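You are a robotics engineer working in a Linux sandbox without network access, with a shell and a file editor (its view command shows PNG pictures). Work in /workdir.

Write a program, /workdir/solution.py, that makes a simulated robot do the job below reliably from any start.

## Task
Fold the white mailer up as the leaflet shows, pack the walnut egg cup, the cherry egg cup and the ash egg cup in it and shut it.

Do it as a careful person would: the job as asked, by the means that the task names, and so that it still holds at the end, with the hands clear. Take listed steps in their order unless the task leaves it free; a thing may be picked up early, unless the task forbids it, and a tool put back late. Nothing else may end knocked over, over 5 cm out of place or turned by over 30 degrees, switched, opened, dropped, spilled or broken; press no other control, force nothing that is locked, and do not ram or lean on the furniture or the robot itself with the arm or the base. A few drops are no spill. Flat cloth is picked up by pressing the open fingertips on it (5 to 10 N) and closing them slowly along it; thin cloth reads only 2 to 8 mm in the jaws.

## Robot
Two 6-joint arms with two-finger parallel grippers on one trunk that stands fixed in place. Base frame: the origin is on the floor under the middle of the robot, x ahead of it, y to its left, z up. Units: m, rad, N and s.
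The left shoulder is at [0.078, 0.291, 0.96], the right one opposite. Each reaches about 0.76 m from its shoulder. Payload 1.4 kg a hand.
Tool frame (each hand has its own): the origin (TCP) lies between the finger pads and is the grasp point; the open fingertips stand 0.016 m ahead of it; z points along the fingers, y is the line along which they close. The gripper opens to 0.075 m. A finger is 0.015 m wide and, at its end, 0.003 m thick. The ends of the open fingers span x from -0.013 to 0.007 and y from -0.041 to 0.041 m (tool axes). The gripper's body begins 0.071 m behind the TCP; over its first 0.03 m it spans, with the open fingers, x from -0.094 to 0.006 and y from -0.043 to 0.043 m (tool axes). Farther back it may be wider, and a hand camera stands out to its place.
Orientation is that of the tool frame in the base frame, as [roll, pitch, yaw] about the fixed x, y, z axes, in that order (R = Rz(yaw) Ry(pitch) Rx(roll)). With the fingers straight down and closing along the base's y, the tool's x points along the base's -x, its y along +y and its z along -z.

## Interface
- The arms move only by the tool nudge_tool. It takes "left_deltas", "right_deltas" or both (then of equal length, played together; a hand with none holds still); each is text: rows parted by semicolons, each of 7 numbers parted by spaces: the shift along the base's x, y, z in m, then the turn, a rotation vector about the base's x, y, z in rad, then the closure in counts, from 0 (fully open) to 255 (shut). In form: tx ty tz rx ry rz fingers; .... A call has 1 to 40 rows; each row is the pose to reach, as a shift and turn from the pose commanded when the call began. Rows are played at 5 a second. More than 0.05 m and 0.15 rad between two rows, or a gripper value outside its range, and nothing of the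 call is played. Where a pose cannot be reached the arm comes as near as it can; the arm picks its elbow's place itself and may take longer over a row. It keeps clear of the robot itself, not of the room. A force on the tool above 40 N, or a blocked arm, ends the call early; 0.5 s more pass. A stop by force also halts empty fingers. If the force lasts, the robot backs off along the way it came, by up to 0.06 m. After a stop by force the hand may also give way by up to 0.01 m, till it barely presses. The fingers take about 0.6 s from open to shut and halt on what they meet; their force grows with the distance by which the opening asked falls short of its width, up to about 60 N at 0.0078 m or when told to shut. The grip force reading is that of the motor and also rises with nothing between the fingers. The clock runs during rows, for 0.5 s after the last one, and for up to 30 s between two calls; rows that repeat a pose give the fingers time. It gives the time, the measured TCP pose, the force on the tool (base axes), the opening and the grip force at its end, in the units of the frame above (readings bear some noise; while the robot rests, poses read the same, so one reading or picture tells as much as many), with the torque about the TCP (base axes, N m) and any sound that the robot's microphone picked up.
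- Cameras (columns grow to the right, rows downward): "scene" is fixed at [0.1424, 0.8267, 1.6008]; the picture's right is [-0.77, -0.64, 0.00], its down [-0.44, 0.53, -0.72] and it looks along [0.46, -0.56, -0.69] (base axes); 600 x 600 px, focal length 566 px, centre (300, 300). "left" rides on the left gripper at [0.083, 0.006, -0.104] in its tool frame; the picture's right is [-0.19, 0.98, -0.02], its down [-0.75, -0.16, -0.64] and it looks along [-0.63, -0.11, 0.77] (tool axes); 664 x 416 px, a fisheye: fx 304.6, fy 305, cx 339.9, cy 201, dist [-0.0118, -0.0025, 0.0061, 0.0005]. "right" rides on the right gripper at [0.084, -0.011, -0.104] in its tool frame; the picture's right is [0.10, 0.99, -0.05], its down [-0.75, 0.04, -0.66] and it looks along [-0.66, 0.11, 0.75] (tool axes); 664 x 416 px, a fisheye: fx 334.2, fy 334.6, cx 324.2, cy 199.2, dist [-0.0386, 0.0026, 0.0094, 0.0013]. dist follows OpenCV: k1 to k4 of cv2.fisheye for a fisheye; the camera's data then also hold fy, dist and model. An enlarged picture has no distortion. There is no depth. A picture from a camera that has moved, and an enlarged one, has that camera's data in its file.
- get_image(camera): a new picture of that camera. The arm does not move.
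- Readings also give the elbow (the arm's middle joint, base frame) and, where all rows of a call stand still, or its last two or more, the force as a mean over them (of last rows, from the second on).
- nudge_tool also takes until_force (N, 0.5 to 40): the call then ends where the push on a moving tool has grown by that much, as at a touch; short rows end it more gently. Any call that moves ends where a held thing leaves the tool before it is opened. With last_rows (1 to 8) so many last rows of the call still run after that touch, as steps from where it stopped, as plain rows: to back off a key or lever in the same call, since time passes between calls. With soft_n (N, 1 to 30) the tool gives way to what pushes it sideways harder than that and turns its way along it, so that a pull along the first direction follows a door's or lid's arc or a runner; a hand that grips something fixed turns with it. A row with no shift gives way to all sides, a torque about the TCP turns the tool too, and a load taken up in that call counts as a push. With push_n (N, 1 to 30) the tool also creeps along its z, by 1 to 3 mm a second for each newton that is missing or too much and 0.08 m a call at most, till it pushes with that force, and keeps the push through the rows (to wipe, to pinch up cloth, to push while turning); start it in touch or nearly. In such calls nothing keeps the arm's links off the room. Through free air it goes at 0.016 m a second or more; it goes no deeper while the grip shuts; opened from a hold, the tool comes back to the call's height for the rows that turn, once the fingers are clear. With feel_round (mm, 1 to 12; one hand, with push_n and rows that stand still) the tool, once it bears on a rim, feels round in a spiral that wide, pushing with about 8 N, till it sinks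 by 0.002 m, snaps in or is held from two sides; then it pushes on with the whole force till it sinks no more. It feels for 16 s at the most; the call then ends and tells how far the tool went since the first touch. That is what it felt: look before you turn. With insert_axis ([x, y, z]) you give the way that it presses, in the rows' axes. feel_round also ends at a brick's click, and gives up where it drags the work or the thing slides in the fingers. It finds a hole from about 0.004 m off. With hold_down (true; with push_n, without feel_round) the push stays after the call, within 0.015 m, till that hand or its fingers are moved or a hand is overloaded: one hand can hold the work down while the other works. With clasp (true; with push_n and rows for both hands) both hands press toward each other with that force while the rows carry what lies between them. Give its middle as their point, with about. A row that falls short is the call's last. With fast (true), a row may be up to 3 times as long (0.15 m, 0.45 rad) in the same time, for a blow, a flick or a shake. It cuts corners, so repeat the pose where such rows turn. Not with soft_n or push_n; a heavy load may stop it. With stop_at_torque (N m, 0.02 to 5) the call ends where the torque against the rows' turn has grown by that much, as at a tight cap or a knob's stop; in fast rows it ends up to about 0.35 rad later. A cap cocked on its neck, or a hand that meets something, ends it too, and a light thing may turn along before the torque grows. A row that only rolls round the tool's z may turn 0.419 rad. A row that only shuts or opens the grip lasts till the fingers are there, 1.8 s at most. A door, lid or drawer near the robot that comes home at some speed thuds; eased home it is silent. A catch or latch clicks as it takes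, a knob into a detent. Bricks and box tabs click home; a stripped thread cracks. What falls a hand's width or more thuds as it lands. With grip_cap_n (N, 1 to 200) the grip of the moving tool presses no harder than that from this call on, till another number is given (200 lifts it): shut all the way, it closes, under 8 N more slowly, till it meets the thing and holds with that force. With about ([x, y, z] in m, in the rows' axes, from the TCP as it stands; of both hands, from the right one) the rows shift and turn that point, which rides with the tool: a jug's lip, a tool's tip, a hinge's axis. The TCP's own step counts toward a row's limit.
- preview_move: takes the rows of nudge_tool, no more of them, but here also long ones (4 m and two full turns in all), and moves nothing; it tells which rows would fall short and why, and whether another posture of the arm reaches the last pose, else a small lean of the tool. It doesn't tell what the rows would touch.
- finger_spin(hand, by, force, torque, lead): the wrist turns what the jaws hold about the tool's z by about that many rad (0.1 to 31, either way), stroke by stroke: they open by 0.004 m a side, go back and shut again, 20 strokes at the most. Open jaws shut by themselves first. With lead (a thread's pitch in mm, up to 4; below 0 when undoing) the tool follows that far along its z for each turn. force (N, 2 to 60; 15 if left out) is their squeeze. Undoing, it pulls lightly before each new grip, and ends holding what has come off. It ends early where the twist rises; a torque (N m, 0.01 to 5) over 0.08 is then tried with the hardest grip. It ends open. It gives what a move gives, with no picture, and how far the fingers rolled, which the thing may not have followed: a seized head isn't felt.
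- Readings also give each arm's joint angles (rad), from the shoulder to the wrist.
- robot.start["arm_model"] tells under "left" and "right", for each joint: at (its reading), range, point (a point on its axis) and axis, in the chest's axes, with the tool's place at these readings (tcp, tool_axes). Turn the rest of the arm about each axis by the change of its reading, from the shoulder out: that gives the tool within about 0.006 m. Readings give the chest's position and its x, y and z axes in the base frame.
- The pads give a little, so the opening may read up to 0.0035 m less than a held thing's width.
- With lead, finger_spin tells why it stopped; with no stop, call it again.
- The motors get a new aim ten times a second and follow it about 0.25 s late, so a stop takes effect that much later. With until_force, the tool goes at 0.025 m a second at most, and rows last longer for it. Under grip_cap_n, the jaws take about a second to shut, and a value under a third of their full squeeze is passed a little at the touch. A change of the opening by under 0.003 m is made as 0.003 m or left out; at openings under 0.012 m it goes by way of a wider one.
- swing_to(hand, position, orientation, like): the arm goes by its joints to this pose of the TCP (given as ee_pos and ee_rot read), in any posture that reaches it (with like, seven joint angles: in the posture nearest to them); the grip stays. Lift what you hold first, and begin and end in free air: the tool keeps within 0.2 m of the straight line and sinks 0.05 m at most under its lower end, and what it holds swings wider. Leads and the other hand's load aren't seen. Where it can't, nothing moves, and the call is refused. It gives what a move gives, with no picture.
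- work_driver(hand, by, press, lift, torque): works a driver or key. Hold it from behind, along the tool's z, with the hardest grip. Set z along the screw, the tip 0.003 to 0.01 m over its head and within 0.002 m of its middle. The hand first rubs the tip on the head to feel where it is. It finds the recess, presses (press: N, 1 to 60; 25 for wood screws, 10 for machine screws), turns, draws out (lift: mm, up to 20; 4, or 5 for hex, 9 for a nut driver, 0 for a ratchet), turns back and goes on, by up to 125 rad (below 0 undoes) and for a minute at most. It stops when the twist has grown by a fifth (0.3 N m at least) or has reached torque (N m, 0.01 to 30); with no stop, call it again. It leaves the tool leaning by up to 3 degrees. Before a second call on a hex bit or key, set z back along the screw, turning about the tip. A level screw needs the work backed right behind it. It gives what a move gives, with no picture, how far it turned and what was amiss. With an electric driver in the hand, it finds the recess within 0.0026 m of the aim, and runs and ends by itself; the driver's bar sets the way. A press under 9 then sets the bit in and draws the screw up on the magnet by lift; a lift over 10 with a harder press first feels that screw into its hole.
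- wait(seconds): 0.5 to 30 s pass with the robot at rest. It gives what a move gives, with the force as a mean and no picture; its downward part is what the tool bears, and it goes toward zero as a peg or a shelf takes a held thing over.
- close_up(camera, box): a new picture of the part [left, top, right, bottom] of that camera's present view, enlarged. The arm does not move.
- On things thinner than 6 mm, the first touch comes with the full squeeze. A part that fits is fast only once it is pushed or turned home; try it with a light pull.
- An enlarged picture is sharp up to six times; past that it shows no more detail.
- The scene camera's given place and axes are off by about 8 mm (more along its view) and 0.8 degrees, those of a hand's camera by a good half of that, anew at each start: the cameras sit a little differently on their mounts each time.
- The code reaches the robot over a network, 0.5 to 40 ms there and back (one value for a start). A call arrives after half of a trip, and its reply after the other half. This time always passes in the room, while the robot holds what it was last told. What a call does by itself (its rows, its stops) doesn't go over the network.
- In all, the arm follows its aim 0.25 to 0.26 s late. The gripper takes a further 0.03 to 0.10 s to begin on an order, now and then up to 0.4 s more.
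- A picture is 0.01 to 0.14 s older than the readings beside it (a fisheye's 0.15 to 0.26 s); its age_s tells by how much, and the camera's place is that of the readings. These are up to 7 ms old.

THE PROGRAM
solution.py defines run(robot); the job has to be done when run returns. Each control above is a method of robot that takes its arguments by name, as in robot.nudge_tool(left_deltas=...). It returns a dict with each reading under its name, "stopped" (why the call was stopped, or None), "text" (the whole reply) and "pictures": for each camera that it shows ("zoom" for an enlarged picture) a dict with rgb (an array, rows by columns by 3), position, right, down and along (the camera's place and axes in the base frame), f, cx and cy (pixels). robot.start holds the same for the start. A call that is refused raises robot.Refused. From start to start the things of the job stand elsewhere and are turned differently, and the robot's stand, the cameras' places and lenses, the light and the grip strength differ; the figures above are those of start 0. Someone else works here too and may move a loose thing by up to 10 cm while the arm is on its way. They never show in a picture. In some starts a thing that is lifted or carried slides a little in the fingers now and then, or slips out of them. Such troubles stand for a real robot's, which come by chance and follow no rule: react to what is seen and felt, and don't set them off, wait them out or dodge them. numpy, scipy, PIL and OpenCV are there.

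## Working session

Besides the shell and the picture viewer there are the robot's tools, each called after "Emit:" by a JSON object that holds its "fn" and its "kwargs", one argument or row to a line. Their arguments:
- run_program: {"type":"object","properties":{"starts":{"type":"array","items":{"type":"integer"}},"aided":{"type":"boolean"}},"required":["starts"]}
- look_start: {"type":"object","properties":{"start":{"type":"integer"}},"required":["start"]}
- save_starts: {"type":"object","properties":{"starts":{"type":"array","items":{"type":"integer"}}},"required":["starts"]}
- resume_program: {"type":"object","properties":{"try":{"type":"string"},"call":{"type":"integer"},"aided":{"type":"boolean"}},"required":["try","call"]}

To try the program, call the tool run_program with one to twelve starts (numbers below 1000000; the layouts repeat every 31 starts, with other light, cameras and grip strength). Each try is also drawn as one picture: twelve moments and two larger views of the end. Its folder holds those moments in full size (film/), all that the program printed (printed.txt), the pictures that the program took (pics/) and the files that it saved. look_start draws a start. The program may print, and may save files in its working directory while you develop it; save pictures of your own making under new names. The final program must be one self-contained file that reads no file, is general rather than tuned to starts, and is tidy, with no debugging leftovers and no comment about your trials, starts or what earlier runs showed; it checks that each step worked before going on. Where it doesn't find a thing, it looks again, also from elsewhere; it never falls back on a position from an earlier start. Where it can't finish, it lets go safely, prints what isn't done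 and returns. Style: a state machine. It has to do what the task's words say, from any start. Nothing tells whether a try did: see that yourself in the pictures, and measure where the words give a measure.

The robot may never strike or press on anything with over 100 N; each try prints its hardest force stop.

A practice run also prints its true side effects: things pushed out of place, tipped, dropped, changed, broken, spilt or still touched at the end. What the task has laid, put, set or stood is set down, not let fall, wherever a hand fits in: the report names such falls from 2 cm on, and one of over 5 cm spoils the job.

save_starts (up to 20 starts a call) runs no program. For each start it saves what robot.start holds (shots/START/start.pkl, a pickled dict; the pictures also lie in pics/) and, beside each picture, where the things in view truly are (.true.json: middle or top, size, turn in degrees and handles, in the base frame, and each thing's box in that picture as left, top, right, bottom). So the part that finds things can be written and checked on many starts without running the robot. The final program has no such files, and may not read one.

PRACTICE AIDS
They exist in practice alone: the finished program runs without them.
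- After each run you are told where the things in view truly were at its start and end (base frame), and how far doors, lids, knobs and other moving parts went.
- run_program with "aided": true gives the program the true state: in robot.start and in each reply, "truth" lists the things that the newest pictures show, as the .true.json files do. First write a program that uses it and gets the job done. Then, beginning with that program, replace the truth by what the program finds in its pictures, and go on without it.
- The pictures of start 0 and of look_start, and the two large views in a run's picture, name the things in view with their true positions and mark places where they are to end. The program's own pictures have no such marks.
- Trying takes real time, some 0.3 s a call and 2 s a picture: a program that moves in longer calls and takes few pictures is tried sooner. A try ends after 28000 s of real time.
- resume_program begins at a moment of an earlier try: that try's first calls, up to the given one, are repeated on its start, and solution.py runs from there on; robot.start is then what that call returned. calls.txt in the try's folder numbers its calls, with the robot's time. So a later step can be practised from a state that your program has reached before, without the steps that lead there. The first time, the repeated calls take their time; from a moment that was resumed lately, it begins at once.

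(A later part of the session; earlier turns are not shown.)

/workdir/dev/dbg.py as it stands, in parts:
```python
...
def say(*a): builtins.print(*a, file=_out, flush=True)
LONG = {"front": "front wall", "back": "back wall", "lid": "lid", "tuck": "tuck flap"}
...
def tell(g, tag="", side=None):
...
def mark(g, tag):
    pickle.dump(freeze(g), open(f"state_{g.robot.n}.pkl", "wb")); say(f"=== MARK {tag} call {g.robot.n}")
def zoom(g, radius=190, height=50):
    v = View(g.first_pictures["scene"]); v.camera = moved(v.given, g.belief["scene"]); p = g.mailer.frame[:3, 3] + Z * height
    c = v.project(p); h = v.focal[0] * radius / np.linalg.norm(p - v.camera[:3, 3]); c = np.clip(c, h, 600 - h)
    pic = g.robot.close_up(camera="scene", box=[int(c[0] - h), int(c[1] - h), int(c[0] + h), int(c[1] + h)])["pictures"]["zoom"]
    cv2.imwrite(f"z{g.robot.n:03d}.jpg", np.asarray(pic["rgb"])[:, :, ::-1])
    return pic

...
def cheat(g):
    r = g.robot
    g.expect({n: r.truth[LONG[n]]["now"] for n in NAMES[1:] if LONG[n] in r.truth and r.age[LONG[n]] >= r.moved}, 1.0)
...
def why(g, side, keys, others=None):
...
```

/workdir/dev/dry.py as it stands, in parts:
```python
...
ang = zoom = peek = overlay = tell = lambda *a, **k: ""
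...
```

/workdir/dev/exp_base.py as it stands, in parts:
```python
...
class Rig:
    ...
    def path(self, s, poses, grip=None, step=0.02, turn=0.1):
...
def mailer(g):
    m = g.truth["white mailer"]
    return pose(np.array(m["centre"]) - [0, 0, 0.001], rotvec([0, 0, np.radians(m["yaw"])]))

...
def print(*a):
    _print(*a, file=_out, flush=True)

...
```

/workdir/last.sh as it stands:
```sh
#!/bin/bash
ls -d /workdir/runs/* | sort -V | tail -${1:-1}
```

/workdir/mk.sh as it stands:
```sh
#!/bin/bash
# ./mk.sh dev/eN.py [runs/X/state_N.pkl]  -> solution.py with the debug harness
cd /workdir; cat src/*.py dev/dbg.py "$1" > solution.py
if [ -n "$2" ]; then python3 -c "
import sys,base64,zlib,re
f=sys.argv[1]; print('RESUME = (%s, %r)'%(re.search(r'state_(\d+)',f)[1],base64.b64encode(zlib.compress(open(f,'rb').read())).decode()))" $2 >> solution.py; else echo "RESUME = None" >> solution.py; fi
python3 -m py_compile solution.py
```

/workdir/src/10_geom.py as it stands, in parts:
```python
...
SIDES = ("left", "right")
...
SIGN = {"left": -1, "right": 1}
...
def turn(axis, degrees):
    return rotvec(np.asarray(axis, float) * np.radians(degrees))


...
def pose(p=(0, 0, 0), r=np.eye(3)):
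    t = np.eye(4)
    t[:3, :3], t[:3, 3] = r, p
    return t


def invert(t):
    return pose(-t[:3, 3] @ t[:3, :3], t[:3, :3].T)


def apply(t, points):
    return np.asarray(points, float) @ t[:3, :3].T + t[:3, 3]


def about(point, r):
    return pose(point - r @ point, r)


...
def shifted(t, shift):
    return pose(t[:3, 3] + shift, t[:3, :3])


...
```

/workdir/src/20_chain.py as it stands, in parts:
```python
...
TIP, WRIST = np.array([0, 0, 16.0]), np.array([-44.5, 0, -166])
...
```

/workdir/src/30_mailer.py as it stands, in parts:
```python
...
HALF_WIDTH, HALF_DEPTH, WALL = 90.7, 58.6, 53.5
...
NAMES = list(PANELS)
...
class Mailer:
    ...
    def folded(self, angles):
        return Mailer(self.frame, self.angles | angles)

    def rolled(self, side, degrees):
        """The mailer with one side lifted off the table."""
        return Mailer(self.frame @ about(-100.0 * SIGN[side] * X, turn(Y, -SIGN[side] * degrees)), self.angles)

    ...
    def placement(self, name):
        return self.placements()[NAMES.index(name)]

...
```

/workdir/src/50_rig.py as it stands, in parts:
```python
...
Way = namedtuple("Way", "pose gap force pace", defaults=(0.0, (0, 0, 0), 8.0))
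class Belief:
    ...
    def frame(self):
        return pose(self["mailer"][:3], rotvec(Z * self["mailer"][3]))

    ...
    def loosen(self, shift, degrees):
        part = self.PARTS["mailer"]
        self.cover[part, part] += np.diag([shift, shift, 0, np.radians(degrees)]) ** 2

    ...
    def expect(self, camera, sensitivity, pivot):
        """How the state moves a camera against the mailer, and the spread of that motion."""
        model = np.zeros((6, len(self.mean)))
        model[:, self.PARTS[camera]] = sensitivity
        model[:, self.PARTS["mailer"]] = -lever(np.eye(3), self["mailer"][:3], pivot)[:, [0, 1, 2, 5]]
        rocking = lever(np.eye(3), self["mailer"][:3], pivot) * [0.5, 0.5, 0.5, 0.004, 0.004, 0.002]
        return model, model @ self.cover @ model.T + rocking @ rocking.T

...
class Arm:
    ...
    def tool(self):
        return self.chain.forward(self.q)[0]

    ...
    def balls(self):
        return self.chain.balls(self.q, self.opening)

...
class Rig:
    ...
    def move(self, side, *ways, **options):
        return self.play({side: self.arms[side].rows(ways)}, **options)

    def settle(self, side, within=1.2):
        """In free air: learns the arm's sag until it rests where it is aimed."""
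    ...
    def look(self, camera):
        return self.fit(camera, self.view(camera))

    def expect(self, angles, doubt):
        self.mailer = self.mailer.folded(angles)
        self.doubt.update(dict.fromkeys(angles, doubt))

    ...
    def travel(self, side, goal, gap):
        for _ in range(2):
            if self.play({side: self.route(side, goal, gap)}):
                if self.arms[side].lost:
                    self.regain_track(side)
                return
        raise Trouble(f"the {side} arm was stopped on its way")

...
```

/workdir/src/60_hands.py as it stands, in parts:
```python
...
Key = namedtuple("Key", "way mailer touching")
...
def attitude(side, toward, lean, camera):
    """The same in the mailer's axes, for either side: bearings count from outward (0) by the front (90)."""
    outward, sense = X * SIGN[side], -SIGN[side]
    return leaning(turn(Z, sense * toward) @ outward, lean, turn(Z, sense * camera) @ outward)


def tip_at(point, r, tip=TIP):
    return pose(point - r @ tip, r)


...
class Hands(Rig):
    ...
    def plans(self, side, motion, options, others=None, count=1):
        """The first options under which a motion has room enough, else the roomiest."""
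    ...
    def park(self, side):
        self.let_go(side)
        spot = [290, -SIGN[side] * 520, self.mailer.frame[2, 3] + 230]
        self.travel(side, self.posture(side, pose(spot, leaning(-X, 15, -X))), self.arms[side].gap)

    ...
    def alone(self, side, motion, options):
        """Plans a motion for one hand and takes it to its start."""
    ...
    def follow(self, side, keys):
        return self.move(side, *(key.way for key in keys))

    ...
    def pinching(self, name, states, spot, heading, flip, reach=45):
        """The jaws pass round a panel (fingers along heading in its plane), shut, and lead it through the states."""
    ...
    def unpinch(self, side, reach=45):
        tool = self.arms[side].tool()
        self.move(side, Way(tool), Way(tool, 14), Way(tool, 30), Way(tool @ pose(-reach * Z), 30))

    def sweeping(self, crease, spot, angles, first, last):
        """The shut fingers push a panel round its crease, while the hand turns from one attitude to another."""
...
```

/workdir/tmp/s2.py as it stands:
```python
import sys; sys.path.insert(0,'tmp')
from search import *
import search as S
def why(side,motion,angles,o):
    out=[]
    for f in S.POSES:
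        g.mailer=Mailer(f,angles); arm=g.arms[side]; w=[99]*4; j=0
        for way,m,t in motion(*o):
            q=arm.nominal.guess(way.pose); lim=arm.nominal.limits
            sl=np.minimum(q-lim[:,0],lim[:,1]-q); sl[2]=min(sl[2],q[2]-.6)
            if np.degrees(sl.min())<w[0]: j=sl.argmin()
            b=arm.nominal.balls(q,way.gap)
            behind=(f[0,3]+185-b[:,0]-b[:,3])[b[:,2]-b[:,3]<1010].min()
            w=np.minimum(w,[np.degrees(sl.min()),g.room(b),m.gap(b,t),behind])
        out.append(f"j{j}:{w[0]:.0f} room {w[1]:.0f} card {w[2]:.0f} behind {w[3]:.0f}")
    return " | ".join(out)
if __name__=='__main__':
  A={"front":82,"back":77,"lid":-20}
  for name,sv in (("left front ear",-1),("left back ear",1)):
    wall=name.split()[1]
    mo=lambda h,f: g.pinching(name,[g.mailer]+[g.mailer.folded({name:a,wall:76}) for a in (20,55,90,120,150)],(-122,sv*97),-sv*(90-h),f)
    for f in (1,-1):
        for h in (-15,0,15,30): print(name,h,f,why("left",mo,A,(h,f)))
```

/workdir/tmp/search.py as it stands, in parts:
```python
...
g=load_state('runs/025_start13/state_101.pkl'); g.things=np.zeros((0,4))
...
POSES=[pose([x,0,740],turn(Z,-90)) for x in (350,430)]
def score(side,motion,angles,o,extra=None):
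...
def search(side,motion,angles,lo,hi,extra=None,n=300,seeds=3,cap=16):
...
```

View /workdir/tmp/m.png

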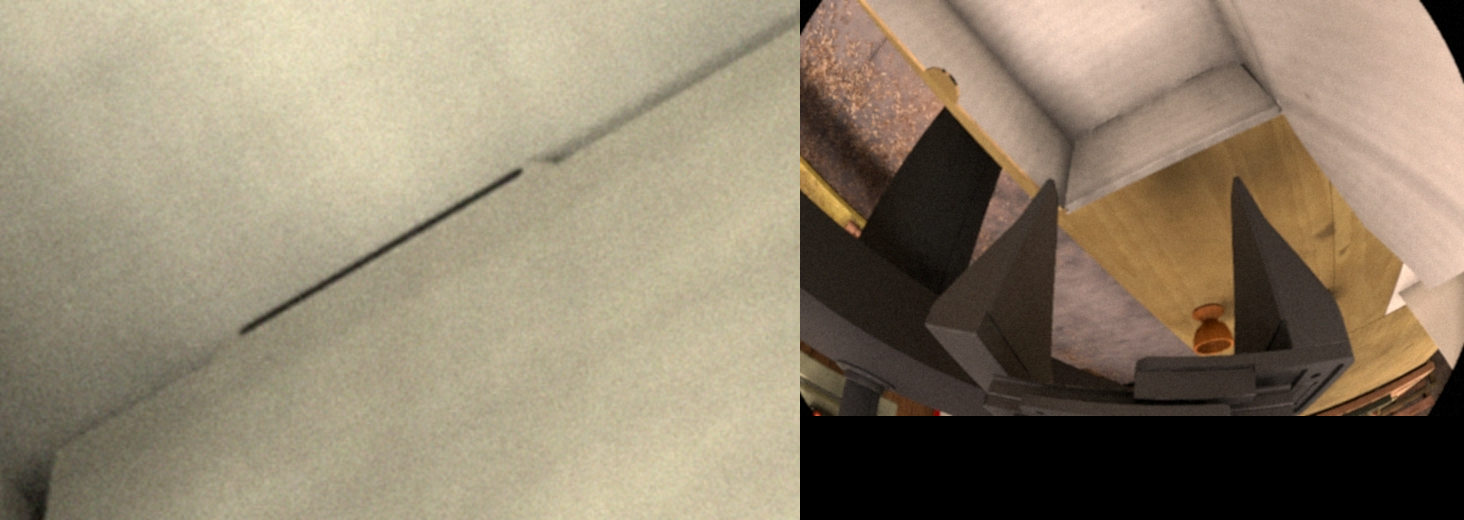

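```bash
cd /workdir && cat > dev/x4.py <<'EOF'
CHEAT = True
def experiment(g):
    side, other = "right", "left"; s = SIGN[side]; a = g.arms[side]
    def T(tag): say(g.robot.n, tag + f" o={a.opening:.1f} grip={g.robot.last[side + '_grasp_force']} " + " ".join(f"{g.robot.truth[LONG[side + n]]['now']:.1f}" for n in (" outer", " top", " inner")), apply(invert(g.mailer.frame) @ a.tool(), TIP), a.force, [l[:150] for l in g.robot.last["text"].split("\n") if not l.startswith(("t:", "left", "right", "chest"))])
    t = shifted(a.tool(), -9 * Z)
    g.move(side, Way(t, 22, -2 * Z)); T("low"); t = a.tool()
    for gap in (12, 8.5, 13, 7.5, 13, 6.8):
        g.move(side, *[Way(t, gap)] * 6); T(str(gap))
    g.move(side, Way(t, 6.8, -6 * Z)); T("down"); t = a.tool()
    g.move(side, Way(t, 14)); T("14")
    g.move(side, Way(shifted(t, 25 * Z), 14)); t = a.tool(); T("high")
    g.move(side, *[Way(t, 0)] * 12, grip_cap_n=3); T("cap3")
    g.move(side, Way(shifted(t, -10 * Z), 0, -6 * Z, 3)); T("slide")
    t = a.tool(); p = apply(t, TIP)
    for d in (-12, 12, 0):
        g.move(side, Way(about(p, turn(g.mailer.frame[:3, 1], s * d)) @ t, 0, -3 * Z)); T(f"tilt {d}")
    g.move(side, Way(t, 24), grip_cap_n=200); T("24"); mark(g, "x")
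EOF
./mk.sh dev/x4.py runs/037_start13/state_249.pkl
```

```text
(no output)
```

Emit:
{"fn": "resume_program", "kwargs": {
  "try": "037_start13",
  "call": 249,
  "aided": true
}}

```text
start 13: the program ran to its end; ended at 734 s after 16 calls; force stops 0; side effects: order box left back ear is still touched; picture: runs/042_start13/film.png
truly, at the start (base frame, m): white mailer middle [0.41, 0.018, 0.746], turned -72.0 degrees; walnut egg cup middle [0.436, -0.306, 0.768], turned -77.0 degrees; white mailer inside top [0.414, 0.019, 0.747], turned -72.0 degrees; cherry egg cup middle [0.31, -0.228, 0.768], turned -109.0 degrees; ash egg cup middle [0.39, -0.217, 0.768], turned -77.0 degrees; white mailer front wall middle [0.329, -0.008, 0.746], turned to 0.0 degrees (shut 90.0, open 0.0); white mailer left front ear middle [0.295, 0.101, 0.746], turned to -0.0 degrees (shut 90.0, open 0.0); white mailer left outer wall middle [0.374, 0.13, 0.746], turned to 0.0 degrees (shut 90.0, open 0.0); white mailer left wall top middle [0.365, 0.158, 0.746], turned to 0.0 degrees (shut 90.0, open 0.0); white mailer right front ear middle [0.365, -0.116, 0.746], turned to -0.0 degrees (shut 90.0, open 0.0); white mailer left inner wall middle [0.356, 0.186, 0.746], turned to 0.0 degrees (shut 90.0, open 0.0); white mailer right inner wall middle [0.464, -0.15, 0.746], turned to 0.0 degrees (shut 90.0, open 0.0); white mailer right wall top middle [0.455, -0.122, 0.746], turned to 0.0 degrees (shut 90.0, open 0.0); white mailer right outer wall middle [0.446, -0.094, 0.746], turned to 0.0 degrees (shut 90.0, open 0.0); white mailer back wall middle [0.491, 0.044, 0.746], turned to -0.0 degrees (shut 90.0, open 0.0); white mailer left back ear middle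 [0.455, 0.152, 0.746], turned to 0.0 degrees (shut 90.0, open 0.0)
truly, at the end (base frame, m): white mailer middle [0.39, 0.099, 0.747], turned -92.0 degrees; walnut egg cup middle [0.436, -0.306, 0.768], turned -77.0 degrees; white mailer inside top [0.394, 0.099, 0.748], turned -92.0 degrees; cherry egg cup middle [0.31, -0.228, 0.768], turned -109.0 degrees; ash egg cup middle [0.39, -0.217, 0.768], turned -77.0 degrees; white mailer right inner wall middle [0.387, 0.013, 0.774], turned to 86.8 degrees (shut 90.0, open 0.0); white mailer right outer wall middle [0.386, 0.008, 0.774], turned to 89.5 degrees (shut 90.0, open 0.0); white mailer right wall top middle [0.386, 0.01, 0.8], turned to 93.6 degrees (shut 90.0, open 0.0); white mailer left back ear middle [0.425, 0.186, 0.772], turned to 90.1 degrees (shut 90.0, open 0.0); white mailer right front ear middle [0.353, 0.012, 0.773], turned to 89.6 degrees (shut 90.0, open 0.0); white mailer left front ear middle [0.359, 0.188, 0.773], turned to 91.5 degrees (shut 90.0, open 0.0); white mailer left outer wall middle [0.394, 0.217, 0.747], turned to 0.7 degrees (shut 90.0, open 0.0); white mailer left wall top middle [0.395, 0.246, 0.747], turned to 1.2 degrees (shut 90.0, open 0.0); white mailer left lid wing middle [0.475, 0.199, 0.855], turned to -4.6 degrees (shut 90.0, open 0.0); white mailer back wall middle [0.448, 0.097, 0.774], turned to 90.7 degrees (shut 90.0, open 0.0); white mailer left inner wall middle [0.396, 0.275, 0.748], turned to 1.1 degrees (shut 90.0, open 0.0)
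truly, parts that move: white mailer front wall turns from 90 (shut) to 0 (open) degrees: 0 at the start, 0 to 0 on the way, 0 at the end; white mailer left front ear turns from 90 (shut) to 0 (open) degrees: -0 at the start, -0 to 91.5 on the way, 91.5 at the end; white mailer left outer wall turns from 90 (shut) to 0 (open) degrees: 0 at the start, 0 to 0.7 on the way, 0.7 at the end; white mailer left wall top turns from 90 (shut) to 0 (open) degrees: 0 at the start, 0 to 1.3 on the way, 1.2 at the end; white mailer right front ear turns from 90 (shut) to 0 (open) degrees: -0 at the start, -0 to 90 on the way, 89.6 at the end; white mailer left inner wall turns from 90 (shut) to 0 (open) degrees: 0 at the start, 0 to 1.1 on the way, 1.1 at the end; white mailer right inner wall turns from 90 (shut) to 0 (open) degrees: 0 at the start, 0 to 100.4 on the way, 86.8 at the end; white mailer right wall top turns from 90 (shut) to 0 (open) degrees: 0 at the start, 0 to 94.4 on the way, 93.6 at the end
```

```bash
cd /workdir && cat $(./last.sh)/out.txt | cut -c1-250
```

```text
250 low o=21.7 grip=0.4 89.1 78.7 91.1 [84.9  4.   6.7] [-2.2 -1.2  0.4] []
251 12 o=11.8 grip=1.4 89.4 76.2 98.1 [84.9  4.4  7.2] [-1.4 -0.3  1.2] []
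252 8.5 o=8.7 grip=0.2 89.6 78.7 100.4 [86.   5.2  6.8] [ 0.2 -0.2  0.9] []
253 13 o=12.9 grip=0.1 89.6 79.1 100.0 [85.3  4.6  6.8] [-1.9 -1.7  0.1] []
254 7.5 o=7.6 grip=0.7 89.6 79.5 99.7 [85.8  4.2  6.7] [-1.  -0.4  0.4] []
255 13 o=12.9 grip=0.0 89.6 79.6 99.5 [85.8  4.2  6.7] [-1.9  0.2  0.3] []
256 6.8 o=7.6 grip=0.1 89.6 82.9 96.7 [86.2  4.3  6.7] [-0.7 -0.4  0.4] []
257 down o=5.7 grip=36.3 89.9 84.4 96.1 [86.8  4.6  5.8] [-0.3  0.9  4.4] []
258 14 o=13.7 grip=0.1 89.6 84.3 95.6 [89.7  5.3  6.6] [ 0.3 -0.6  3.3] []
259 high o=13.7 grip=0.1 89.5 83.9 95.3 [88.3  5.9 28.5] [-1.5 -1.  -0.5] []
260 cap3 o=6.1 grip=18.6 90.0 83.9 96.6 [87.   7.8 30. ] [-0.2 -0.9  1.7] []
261 slide o=6.1 grip=18.7 89.9 84.1 96.4 [87.7  7.2 28. ] [-3.6 -1.9 10.3] []
   !! 262 heard: click, click
262 tilt -12 o=10.6 grip=9.6 90.5 94.4 86.1 [87.4  7.3 29.2] [ 0.4 -2.7  2.3] ['heard: click, click']
263 tilt 12 o=9.5 grip=33.4 89.4 92.0 87.2 [92.4  4.1 22.3] [3.9 6.2 0.6] []
264 tilt 0 o=6.5 grip=7.1 90.4 93.7 86.8 [93.2  3.  21.1] [-1.9 -3.7  2.5] []
265 24 o=24.3 grip=0.1 89.5 93.6 86.8 [91.   4.5 22.9] [-1.  -0.4 -1.5] []
=== MARK x call 265
=== MARK end call 265
```

```bash
cd /workdir
cat > dev/x3.py <<'EOF'
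CHEAT = True
def experiment(g):
    side, other = "left", "right"; s = SIGN[side]; a = g.arms[side]; ROLL = 11
    N = [side + " outer", side + " top", side + " inner"]
    def T(tag): say(g.robot.n, tag + f" o={a.opening:.1f} grip={g.robot.last[side + '_grasp_force']} " + " ".join(f"{g.robot.truth.get(LONG[n], dict(now=0))['now']:.1f}" for n in N), apply(invert(g.mailer.frame) @ a.tool(), TIP), a.force)
    g.unpinch(side); cheat(g); g.belief.loosen(8, 3); g.look(side)
    def W(w, z, lean, gap, f=(0,0), tilt=20):
        r = turn(Y, s * lean) @ attitude(side, 90, tilt, 90)
        corner = TIP + [6, -gap / 2 * np.sign(r[0, 1]) * s, 0]
        return Way(g.mailer.frame @ tip_at([s * w, -5, z], r, corner), gap, g.mailer.frame[:3, :3] @ [s * f[0], 0, f[1]], 5)
    held = g.mailer.frame @ tip_at([-s * 88.4, 0, 22], attitude(other, 90, 20, 90))
    g.move(other, Way(held, 24), Way(held, 0), Way(held, 0, -4 * Z)); grip = invert(g.mailer.frame) @ held
    P = [(235,80,55,0),(222,30,55,0),(183,32,55,0),(174,42,55,0),(158,60,45,10),(128,90,30,48),(88,96,30,48,(-.5,0)),(60,83,30,52,(-1,-1)),(48,57,30,54,(0,-1.5)),(59,29,15,36,(0,-1.5)),(70,18,0,23,(0,-2)),(73,6,0,21,(0,-2))]
    mo = lambda: [Key(W(*p), g.mailer, NAMES) for p in P]
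    say(why(g, side, mo(), g.arms[other].balls()))
    p = g.plans(side, mo, [()], g.arms[other].balls())[0]
    g.travel(side, p.q, 0); g.settle(side); g.belief.loosen(3, 2); g.look(side); k = mo()
    g.follow(side, k[:2])
    g.move(other, Way(g.mailer.rolled(side, ROLL).frame @ grip)); tell(g, "rolled", other)
    g.follow(side, k[2:4]); T("under")
    g.move(other, Way(g.mailer.frame @ grip), Way(g.mailer.frame @ grip, 0, -8 * Z)); T("down"); mark(g, "scooped")
    for i in (4, 7, 9, 11): g.follow(side, k[i:{4: 7, 7: 9, 9: 11, 11: 12}[i]]); T("wipe")
    t = a.tool(); mark(g, "rolled")
    for gap in (12, 8.5):
        g.move(side, *[Way(t, gap)] * 4); T(str(gap))
    g.move(side, *[Way(t, 0)] * 8, grip_cap_n=5); T("cap5")
    t = a.tool(); p = apply(t, TIP)
    for d in (-4, -8, -12, 0):
        g.move(side, Way(about(p, turn(g.mailer.frame[:3, 1], s * d)) @ t, 0, -3 * Z)); T(f"tilt {d}")
    g.move(side, Way(t, 24), Way(t @ pose(-80 * Z), 24), grip_cap_n=200); T("24"); g.unpinch(other, 60); tell(g, ang(g, "front", "back", "lid")); zoom(g); mark(g, "x")
EOF
./mk.sh dev/x3.py runs/042_start13/state_265.pkl; python3 dev/dry.py | head -5
```

```text
plat 59, table 44, table 46, table 56, plat 65, card 64, card 54, card 41, card 30, card 21, card 19, card 14
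     plan l [(14, ())] 0.0s
274 under o=1.0 grip=0 0.0 0.0 0.0 [-175.7    0.6   43.2] [0. 0. 0.]
275 down o=1.0 grip=0 0.0 0.0 0.0 [-175.7    0.6   43.2] [0. 0. 0.]
=== MARK scooped call 275
```

Emit:
{"fn": "resume_program", "kwargs": {
  "try": "042_start13",
  "call": 265,
  "aided": true
}}

```text
start 13: the program ran to its end; ended at 789 s after 34 calls; force stops 0; side effects: none; picture: runs/043_start13/film.png
truly, at the start (base frame, m): white mailer middle [0.41, 0.018, 0.746], turned -72.0 degrees; walnut egg cup middle [0.436, -0.306, 0.768], turned -77.0 degrees; white mailer inside top [0.414, 0.019, 0.747], turned -72.0 degrees; cherry egg cup middle [0.31, -0.228, 0.768], turned -109.0 degrees; ash egg cup middle [0.39, -0.217, 0.768], turned -77.0 degrees; white mailer front wall middle [0.329, -0.008, 0.746], turned to 0.0 degrees (shut 90.0, open 0.0); white mailer left front ear middle [0.295, 0.101, 0.746], turned to -0.0 degrees (shut 90.0, open 0.0); white mailer left outer wall middle [0.374, 0.13, 0.746], turned to 0.0 degrees (shut 90.0, open 0.0); white mailer left wall top middle [0.365, 0.158, 0.746], turned to 0.0 degrees (shut 90.0, open 0.0); white mailer right front ear middle [0.365, -0.116, 0.746], turned to -0.0 degrees (shut 90.0, open 0.0); white mailer left inner wall middle [0.356, 0.186, 0.746], turned to 0.0 degrees (shut 90.0, open 0.0); white mailer right inner wall middle [0.464, -0.15, 0.746], turned to 0.0 degrees (shut 90.0, open 0.0); white mailer right wall top middle [0.455, -0.122, 0.746], turned to 0.0 degrees (shut 90.0, open 0.0); white mailer right outer wall middle [0.446, -0.094, 0.746], turned to 0.0 degrees (shut 90.0, open 0.0); white mailer back wall middle [0.491, 0.044, 0.746],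 turned to -0.0 degrees (shut 90.0, open 0.0); white mailer left back ear middle [0.455, 0.152, 0.746], turned to 0.0 degrees (shut 90.0, open 0.0)
truly, at the end (base frame, m): white mailer middle [0.395, 0.102, 0.746], turned -92.0 degrees; walnut egg cup middle [0.436, -0.306, 0.768], turned -77.0 degrees; white mailer inside top [0.399, 0.102, 0.747], turned -92.0 degrees; cherry egg cup middle [0.31, -0.228, 0.768], turned -109.0 degrees; ash egg cup middle [0.39, -0.217, 0.768], turned -77.0 degrees; white mailer right wall top middle [0.392, 0.013, 0.8], turned to 93.5 degrees (shut 90.0, open 0.0); white mailer left wall top middle [0.398, 0.191, 0.801], turned to 83.6 degrees (shut 90.0, open 0.0); white mailer left front ear middle [0.365, 0.192, 0.773], turned to 89.5 degrees (shut 90.0, open 0.0); white mailer right inner wall middle [0.393, 0.016, 0.774], turned to 86.9 degrees (shut 90.0, open 0.0); white mailer right front ear middle [0.359, 0.014, 0.773], turned to 89.5 degrees (shut 90.0, open 0.0); white mailer right outer wall middle [0.392, 0.011, 0.774], turned to 89.5 degrees (shut 90.0, open 0.0); white mailer left inner wall middle [0.398, 0.188, 0.774], turned to 95.6 degrees (shut 90.0, open 0.0); white mailer left outer wall middle [0.399, 0.193, 0.774], turned to 89.5 degrees (shut 90.0, open 0.0); white mailer right lid wing middle [0.472, -0.003, 0.856], turned to -0.2 degrees (shut 90.0, open 0.0); white mailer front wall middle [0.336, 0.104, 0.773], turned to 87.6 degrees (shut 90.0, open 0.0); white mailer left lid wing middle [0.481, 0.202, 0.855], turned to -4.6 degrees (shut 90.0, open 0.0)
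truly, parts that move: white mailer front wall turns from 90 (shut) to 0 (open) degrees: 0 at the start, 0 to 87.6 on the way, 87.6 at the end; white mailer left front ear turns from 90 (shut) to 0 (open) degrees: -0 at the start, -0 to 91.5 on the way, 89.5 at the end; white mailer left outer wall turns from 90 (shut) to 0 (open) degrees: 0 at the start, 0 to 90.5 on the way, 89.5 at the end; white mailer left wall top turns from 90 (shut) to 0 (open) degrees: 0 at the start, 0 to 103 on the way, 83.6 at the end; white mailer right front ear turns from 90 (shut) to 0 (open) degrees: -0 at the start, -0 to 90 on the way, 89.5 at the end; white mailer left inner wall turns from 90 (shut) to 0 (open) degrees: 0 at the start, 0 to 108 on the way, 95.6 at the end; white mailer right inner wall turns from 90 (shut) to 0 (open) degrees: 0 at the start, 0 to 100.4 on the way, 86.9 at the end; white mailer right wall top turns from 90 (shut) to 0 (open) degrees: 0 at the start, 0 to 94.4 on the way, 93.5 at the end
```

```bash
cd /workdir && cat $(./last.sh)/out.txt | cut -c1-200
```

```text
[267] look l 0.64x275 0.4s box=[392  99 746],-93,0 est=[387.2 102.8 742.3],-91.7  lbe=90/90 lt=1/2 ro=90/89 rt=94/94 ri=87/87
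plat 57, table 44, table 46, table 56, plat 64, card 62, card 53, card 40, card 29, card 20, card 18, card 13
     plan l [(13, ())] 0.0s
[273] look l 0.80x290 0.3s box=[391 101 746],-93,0 est=[385.1 102.3 742.6],-92.1  lid=-23/-24 rbe=90/90
[275] rolled r tip=[95.  -3.2 20.1] aim=[92.8 -0.  23.8] F=[-1.  2. -0.] o=6 box=[386  98 763],-93,10 
276 under o=0.0 grip=42.8 3.8 1.7 1.4 [-174.6   -1.4   42.2] [-1.6 -0.3  0.3]
277 down o=0.0 grip=43.1 22.8 8.0 7.3 [-175.    -0.7   43.3] [-0.3 -1.  -0.2]
=== MARK scooped call 277
278 wipe o=47.9 grip=0.0 90.2 6.3 5.6 [-108.4   -1.4   83.9] [ 0.4  0.6 -0.3]
279 wipe o=54.7 grip=0.1 90.5 84.1 11.9 [-74.7  -3.3  41.6] [-0.2  0.5  1.7]
280 wipe o=23.2 grip=0.4 90.4 103.0 53.7 [-81.1  -1.8  18.4] [0.8 0.6 0.4]
281 wipe o=19.8 grip=5.1 90.4 102.7 58.5 [-83.3  -0.4  15.8] [-1.7  0.6  6.9]
=== MARK rolled call 281
   !! 282 stopped in row 3 (left hand): the held thing left the tool; the commanded pose is now the measured one
282 12 o=11.8 grip=0.1 89.6 73.6 103.5 [-87.4  -1.2  15.6] [0.5 0.5 0.3]
283 8.5 o=8.4 grip=1.4 90.4 73.2 104.0 [-85.8  -2.7  15.6] [-0.4  1.6 -0.6]
284 cap5 o=6.1 grip=7.6 90.2 72.2 108.0 [-86.2  -2.6  15.6] [-0.5  1.5  0.8]
285 tilt -4 o=6.8 grip=6.5 90.4 75.8 104.5 [-87.   -2.6  15.5] [0.1 1.6 1.4]
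286 tilt -8 o=9.1 grip=8.3 90.5 82.4 98.0 [-87.2  -3.4  14.9] [1.1 2.5 0.8]
   !! 287 left hand out of reach, approached as far as the arm can: row 1 (row 1: the arm would meet the other arm; short by 0.002 m and 0.052 rad)
287 tilt -12 o=9.5 grip=9.9 90.5 82.8 97.7 [-87.5  -3.8  15. ] [ 2.2  3.1 -0.2]
288 tilt 0 o=6.5 grip=7.4 90.4 83.9 96.6 [-86.1  -7.1  10.5] [1.6 1.2 0.5]
289 24 o=24.3 grip=0.1 89.5 83.6 95.6 [-81.6 -31.1  88.8] [ 1.4 -0.8 -0.6]
[298] front=88 back=? lid=? box=[395 102 746],-92,0 est=[385.1 102.3 742.6],-92.1  lfe=90/92 lo=90/1 lt=84/1 li=96/1
=== MARK x call 299
=== MARK end call 299
```

```bash
cd /workdir && cat > dev/x4.py <<'EOF'
CHEAT = True
def experiment(g):
    side, other = "left", "right"; s = SIGN[side]; a = g.arms[side]
    N = [side + " outer", side + " top", side + " inner"]
    def T(tag): say(g.robot.n, tag + " " + " ".join(f"{g.robot.truth.get(LONG[n], dict(now=0))['now']:.1f}" for n in N), apply(invert(g.mailer.frame) @ a.tool(), TIP), a.force)
    g.expect(dict(zip(N, (90, 84, 95))), 1); g.park(other)
    def W(w, z, f=0):
        r = turn(Y, s * 45) @ attitude(side, 90, 15, 90)
        corner = np.array([0, -20 * np.sign(r[0, 1]) * s, 3])
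        return Way(g.mailer.frame @ tip_at([s * w, 0, z], r, corner), 40, g.mailer.frame[:3, :3] @ [s * .35 * f, 0, -f], 6)
    mo = lambda: [Key(W(86, z), g.mailer, N) for z in (95, 57)]
    g.alone(side, mo, [()]); g.belief.loosen(6, 2); g.look(side)
    g.move(side, W(86, 57)); T("touch")
    for f in (3, 6, 9, 12, 16, 22):
        g.move(side, W(86, 57, f)); T(f"{f} N")
    g.move(side, W(86, 57), W(86, 95)); T("off"); g.park(side); zoom(g); mark(g, "tray")
EOF
./mk.sh dev/x4.py runs/043_start13/state_299.pkl; python3 dev/dry.py | head -5
cat > tmp/s4.py <<'EOF'
import sys; sys.path.insert(0,'tmp')
from s2 import *
A={"front":88,"back":90,"lid":-20,**{s+" "+e:90 for s in SIDES for e in ("front ear","back ear","outer","top","inner")}}
name="left wing"
def mo(h,f,l0,l1): return g.pinching(name,[g.mailer]+[g.mailer.folded({name:a,"lid":l0+(l1-l0)*a/150}) for a in (0,30,60,90,120,150)],(-113,192),-h,f)
for y in (0,80,-60):
  S.POSES[:]=[pose([x,y,740],turn(Z,-90)) for x in (350,430)]
  for f in (1,-1):
    print(name,y,f); search("left",lambda *o:mo(o[0],f,*o[1:]),A,[-30,-40,-40],[100,30,15],n=150,seeds=1)
EOF
python3 tmp/s4.py
```

```text
     plan l [(12, ())] 0.0s
304 touch 0.0 0.0 0.0 [-91.3   3.3  34. ] [0. 0. 0.]
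305 3 N 0.0 0.0 0.0 [-91.3   3.3  34. ] [0. 0. 0.]
306 6 N 0.0 0.0 0.0 [-91.3   3.3  34. ] [0. 0. 0.]
307 9 N 0.0 0.0 0.0 [-91.3   3.3  34. ] [0. 0. 0.]
left wing 0 1
  -72.6 (room -72.6) [100 -40 -37]
left wing 0 -1
  -45.8 (room -45.8) [96 -4  5]
left wing 80 1
  -69.5 (room -69.5) [ 81 -21 -28]
left wing 80 -1
  -50.0 (room -50.0) [31 16  0]
left wing -60 1
  -69.6 (room -69.6) [ -3 -40 -40]
left wing -60 -1
  -39.5 (room -39.5) [ 86  -5 -18]
```

Emit:
{"fn": "resume_program", "kwargs": {
  "try": "043_start13",
  "call": 299,
  "aided": true
}}

```text
start 13: the program ran to its end; ended at 822 s after 15 calls; force stops 0; side effects: none; picture: runs/044_start13/film.png
truly, at the start (base frame, m): white mailer middle [0.41, 0.018, 0.746], turned -72.0 degrees; walnut egg cup middle [0.436, -0.306, 0.768], turned -77.0 degrees; white mailer inside top [0.414, 0.019, 0.747], turned -72.0 degrees; cherry egg cup middle [0.31, -0.228, 0.768], turned -109.0 degrees; ash egg cup middle [0.39, -0.217, 0.768], turned -77.0 degrees; white mailer front wall middle [0.329, -0.008, 0.746], turned to 0.0 degrees (shut 90.0, open 0.0); white mailer left front ear middle [0.295, 0.101, 0.746], turned to -0.0 degrees (shut 90.0, open 0.0); white mailer left outer wall middle [0.374, 0.13, 0.746], turned to 0.0 degrees (shut 90.0, open 0.0); white mailer left wall top middle [0.365, 0.158, 0.746], turned to 0.0 degrees (shut 90.0, open 0.0); white mailer right front ear middle [0.365, -0.116, 0.746], turned to -0.0 degrees (shut 90.0, open 0.0); white mailer left inner wall middle [0.356, 0.186, 0.746], turned to 0.0 degrees (shut 90.0, open 0.0); white mailer right inner wall middle [0.464, -0.15, 0.746], turned to 0.0 degrees (shut 90.0, open 0.0); white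 mailer right wall top middle [0.455, -0.122, 0.746], turned to 0.0 degrees (shut 90.0, open 0.0); white mailer right outer wall middle [0.446, -0.094, 0.746], turned to 0.0 degrees (shut 90.0, open 0.0); white mailer back wall middle [0.491, 0.044, 0.746], turned to -0.0 degrees (shut 90.0, open 0.0); white mailer left back ear middle [0.455, 0.152, 0.746], turned to 0.0 degrees (shut 90.0, open 0.0)
truly, at the end (base frame, m): white mailer middle [0.403, 0.116, 0.746], turned -90.0 degrees; walnut egg cup middle [0.436, -0.306, 0.768], turned -77.0 degrees; white mailer inside top [0.407, 0.116, 0.747], turned -90.0 degrees; cherry egg cup middle [0.31, -0.228, 0.768], turned -109.0 degrees; ash egg cup middle [0.39, -0.217, 0.768], turned -77.0 degrees; white mailer left lid wing middle [0.485, 0.219, 0.855], turned to -5.3 degrees (shut 90.0, open 0.0); white mailer left wall top middle [0.403, 0.205, 0.8], turned to 88.4 degrees (shut 90.0, open 0.0); white mailer left front ear middle [0.37, 0.204, 0.772], turned to 89.5 degrees (shut 90.0, open 0.0); white mailer left outer wall middle [0.403, 0.207, 0.774], turned to 89.5 degrees (shut 90.0, open 0.0); white mailer left inner wall middle [0.403, 0.202, 0.774], turned to 90.9 degrees (shut 90.0, open 0.0); mailer leaflet middle [0.702, 0.444, 0.878], turned -90.0 degrees
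truly, parts that move: white mailer front wall turns from 90 (shut) to 0 (open) degrees: 0 at the start, 0 to 89.4 on the way, 89.4 at the end; white mailer left front ear turns from 90 (shut) to 0 (open) degrees: -0 at the start, -0 to 91.5 on the way, 89.5 at the end; white mailer left outer wall turns from 90 (shut) to 0 (open) degrees: 0 at the start, 0 to 90.5 on the way, 89.5 at the end; white mailer left wall top turns from 90 (shut) to 0 (open) degrees: 0 at the start, 0 to 103 on the way, 88.4 at the end; white mailer right front ear turns from 90 (shut) to 0 (open) degrees: -0 at the start, -0 to 89.9 on the way, 89.5 at the end; white mailer left inner wall turns from 90 (shut) to 0 (open) degrees: 0 at the start, 0 to 108 on the way, 90.9 at the end; white mailer right inner wall turns from 90 (shut) to 0 (open) degrees: 0 at the start, 0 to 87.3 on the way, 86.9 at the end; white mailer right wall top turns from 90 (shut) to 0 (open) degrees: 0 at the start, 0 to 94.2 on the way, 93.5 at the end
```

```bash
cd /workdir && cat $(./last.sh)/out.txt | cut -c1-200
```

```text
     plan l [(12, ())] 0.0s
[304] look l 0.69x356 0.3s box=[395 102 746],-92,0 est=[391.  103.6 742.7],-91.2  lfe=90/90 lo=90/90 lt=84/84 li=96/96
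305 touch 89.5 83.6 95.6 [-92.4   5.1  35.5] [ 0.3 -0.4  0.1]
   !! 306 heard: click, click
306 3 N 89.5 88.3 90.9 [-94.8   5.9  32.4] [0.3 0.  2.2]
307 6 N 89.5 88.3 90.9 [-100.3    6.4   26.4] [0.2 0.1 2.3]
308 9 N 89.5 88.4 90.9 [-108.8    4.    16.1] [-1.1 -2.1  3. ]
309 12 N 89.5 88.4 90.9 [-109.7    4.3   15.2] [-0.6 -3.1  7.5]
310 16 N 89.5 88.4 90.9 [-111.1    4.2   13.9] [-0.1 -4.4 10.1]
311 22 N 89.5 88.4 90.9 [-112.4    4.4   12.5] [ 0.8 -6.4 16.1]
312 off 89.5 88.4 90.9 [-94.    6.7  73.2] [-0.5 -0.5 -0.3]
=== MARK tray call 314
=== MARK end call 314
```

```bash
cd /workdir
cat > tmp/s4.py <<'EOF'
import sys; sys.path.insert(0,'tmp')
from s2 import *
A={"front":88,"back":90,"lid":-20,**{s+" "+e:90 for s in SIDES for e in ("front ear","back ear","outer","top","inner")}}
name="left wing"
def loose(keys,names): return [k._replace(touching=names) for k in keys]
def mo(h,f,l0,l1,top): return loose(g.pinching(name,[g.mailer]+[g.mailer.folded({name:a*top,"lid":l0+(l1-l0)*a}) for a in np.linspace(0,1,6)],(-113,192),-h,f),[name,"lid","tuck"])
S.POSES[:]=[pose([x,0,740],turn(Z,-90)) for x in (350,430)]
for top in (90,120,150):
  for h in (60,90,110): print("wing",top,h,why("left",mo,A,(h,-1,0,5,top)))
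name="tuck"
def mt(u,h,f,l0,l1,top): return loose(g.pinching(name,[g.mailer.folded({name:a*top,"lid":l0+(l1-l0)*a}) for a in np.linspace(0,1,6)],(u,257),-h,f),[name,"lid","left wing"])
for u,h in ((-60,0),(-60,20),(-55,45),(-30,70),(0,90)):
  for f in (1,-1): print("tuck",h,f,why("left",mt,A,(u,h,f,-20,-35,150)))
EOF
python3 tmp/s4.py
```

```text
wing 90 60 j3:-6 room 48 card 8 behind -66 | j2:-21 room 33 card 8 behind -35
wing 90 90 j3:-27 room 33 card -13 behind -56 | j3:-25 room 32 card -13 behind 4
wing 90 110 j3:-32 room 30 card -16 behind -24 | j3:-30 room 29 card -22 behind 0
wing 120 60 j3:-6 room 51 card 0 behind -66 | j2:-21 room 33 card 0 behind -35
wing 120 90 j3:-27 room 33 card -13 behind -56 | j3:-25 room 32 card -13 behind 4
wing 120 110 j3:-32 room 30 card -16 behind -28 | j3:-30 room 29 card -22 behind -18
wing 150 60 j3:-6 room 51 card -4 behind -66 | j2:-21 room 33 card -4 behind -35
wing 150 90 j3:-27 room 33 card -13 behind -56 | j3:-25 room 32 card -13 behind 4
wing 150 110 j3:-32 room 30 card -16 behind -32 | j3:-30 room 29 card -22 behind -18
tuck 0 1 j5:-55 room 49 card -8 behind -15 | j5:-55 room 41 card -8 behind -15
tuck 0 -1 j3:-8 room 47 card -2 behind -7 | j4:-0 room 43 card -2 behind -7
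tuck 20 1 j3:-22 room 44 card 0 behind -40 | j3:-7 room 39 card 0 behind -40
tuck 20 -1 j3:-38 room 29 card 8 behind -71 | j3:-21 room 27 card 8 behind -65
tuck 45 1 j3:-42 room 24 card -8 behind -72 | j3:-25 room 24 card -8 behind -49
tuck 45 -1 j3:-48 room 1 card -11 behind -5 | j3:-32 room -0 card -11 behind 39
tuck 70 1 j3:-51 room -5 card -0 behind 2 | j3:-34 room -4 card -0 behind -17
tuck 70 -1 j3:-45 room -20 card -25 behind 26 | j3:-31 room -18 card -25 behind 74
tuck 90 1 j3:-52 room -29 card -27 behind 43 | j3:-35 room -24 card -27 behind 20
tuck 90 -1 j3:-40 room -34 card -27 behind -4 | j3:-27 room -29 card -27 behind 48
```

```bash
cd /workdir && cat > tmp/s5.py <<'EOF'
import sys; sys.path.insert(0,'tmp')
from s2 import *
A={"front":88,"back":90,"lid":-20,**{s+" "+e:90 for s in SIDES for e in ("front ear","back ear","outer","top","inner")}}
S.POSES[:]=[pose([x,0,740],turn(Z,-90)) for x in (330,440)]
job=sys.argv[1]
def depth(name): return lambda keys,o: .7*max(-apply(invert(k.mailer.placement(name))@k.way.pose,TIP)[2]*w for k,w in zip(keys[1:],(.3,.5,.8,1,1,1,1)))
if job=='a':
  name="left wing"
  for lid in (-20,0):
    mo=lambda *o:g.sweeping(name,(-118,o[6]),np.linspace(-20,155,7),attitude("left",*o[:3]),attitude("left",*o[3:6]))
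    print(name,lid); search("left",mo,A|{"lid":lid},[-40,0,-20]*2+[165],[140,70,200]*2+[200],depth(name),n=200,seeds=2)
  for w in (0,90):
    for f in (1,-1):
      print("hold",w,f); search("left",lambda h,l:g.pinching(name,[g.mailer,g.mailer.folded({"lid":l})],(-113,188),-h,f),A|{name:w},[-40,-20],[110,0],n=60,seeds=1)
else:
  name="tuck"
  for lid in (-20,0,15):
    mo=lambda *o:g.sweeping(name,(o[6],263),np.linspace(-20,155,7),attitude("left",*o[:3]),attitude("left",*o[3:6]))
    print(name,lid); search("left",mo,A|{"lid":lid,"left wing":90,"right wing":90},[-90,0,-20]*2+[-60],[140,80,200]*2+[-20],depth(name),n=200,seeds=2)
EOF
sed -i 's/f\[0,3\]+185/f[0,3]+220/' tmp/search.py tmp/s2.py; (python3 tmp/s5.py a > tmp/a.txt &) ; python3 tmp/s5.py b; sleep 8; cat tmp/a.txt
```

```text
tuck -20
  13.1 (room 16.9) [ 19  43  13 103  67 -18 -60]
  11.7 (room 17.3) [ 24  59 126  99  70  65 -60]
tuck 0
  12.5 (room 15.9) [  7  52  86  37  42   3 -24]
  12.0 (room 15.0) [  7  72  88 119  36   6 -44]
tuck 15
  13.7 (room 15.3) [ -2  49 -10 114  47  -1 -32]
  13.6 (room 15.9) [ 57  21  20 121  59  -3 -57]
left wing -20
  14.7 (room 17.6) [ 10  35   5  92  64 164 200]
  12.3 (room 15.9) [ 13  70 148 108  41  76 194]
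left wing 0
  12.6 (room 16.1) [  7  40 164  56  54  15 192]
  13.3 (room 16.5) [ 15  70 116  73  65  20 196]
hold 0 1
  -12.2 (room -12.2) [ 21 -16]
hold 0 -1
  -35.2 (room -35.2) [67 -1]
hold 90 1
  -48.6 (room -48.6) [ 45 -14]
hold 90 -1
  27.6 (room 27.6) [ 24 -17]
```

```bash
cd /workdir && cat > tmp/s6.py <<'EOF'
import sys; sys.path.insert(0,'tmp')
from s2 import *
A={"front":88,"back":90,"lid":-20,**{s+" "+e:90 for s in SIDES for e in ("front ear","back ear","outer","top","inner")}}
def loose(keys,names): return [k._replace(touching=names) for k in keys]
for l0 in (-20,0):
 for y in (-80,0,80,160):
  S.POSES[:]=[pose([x,y,740],turn(Z,-90)) for x in (330,440)]
  res=[]
  for name,spot in (("left wing",(-113,188)),("tuck",(-58,256))):
    mo=lambda h,f:loose(g.pinching(name,[g.mailer,g.mailer.folded({"lid":-5})],spot,-h,f,35),[name,"lid"])
    for f in (1,-1):
      for h in range(-45,100,15): res.append((round(score("left",mo,A|{"lid":l0},(h,f))),name[-4:],h,f))
  print(l0,y,sorted(res,reverse=True)[:5])
EOF
python3 tmp/s6.py
```

```text
-20 -80 [(9, 'tuck', 15, -1), (7, 'tuck', 0, -1), (-4, 'wing', 15, -1), (-4, 'wing', 0, -1), (-6, 'wing', 30, 1)]
-20 0 [(-5, 'tuck', 0, -1), (-7, 'wing', 15, 1), (-10, 'wing', 30, 1), (-14, 'tuck', 15, 1), (-25, 'wing', 15, -1)]
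-20 80 [(-40, 'wing', 75, -1), (-40, 'wing', 60, 1), (-40, 'wing', 60, -1), (-41, 'wing', 75, 1), (-41, 'wing', 45, 1)]
-20 160 [(-43, 'wing', 90, 1), (-43, 'wing', 90, -1), (-43, 'wing', 75, 1), (-43, 'wing', 75, -1), (-45, 'wing', 60, 1)]
0 -80 [(36, 'wing', 30, -1), (31, 'wing', 45, -1), (30, 'tuck', 30, -1), (21, 'tuck', 15, -1), (15, 'wing', 15, -1)]
0 0 [(35, 'tuck', 30, -1), (33, 'wing', 30, -1), (31, 'wing', 45, -1), (29, 'wing', 30, 1), (23, 'wing', 45, 1)]
0 80 [(19, 'wing', 45, 1), (18, 'wing', 60, 1), (16, 'wing', 45, -1), (15, 'tuck', 30, 1), (14, 'wing', 75, 1)]
0 160 [(8, 'wing', 75, 1), (7, 'wing', 90, 1), (5, 'wing', 60, 1), (4, 'wing', 60, -1), (-1, 'wing', 75, -1)]
```

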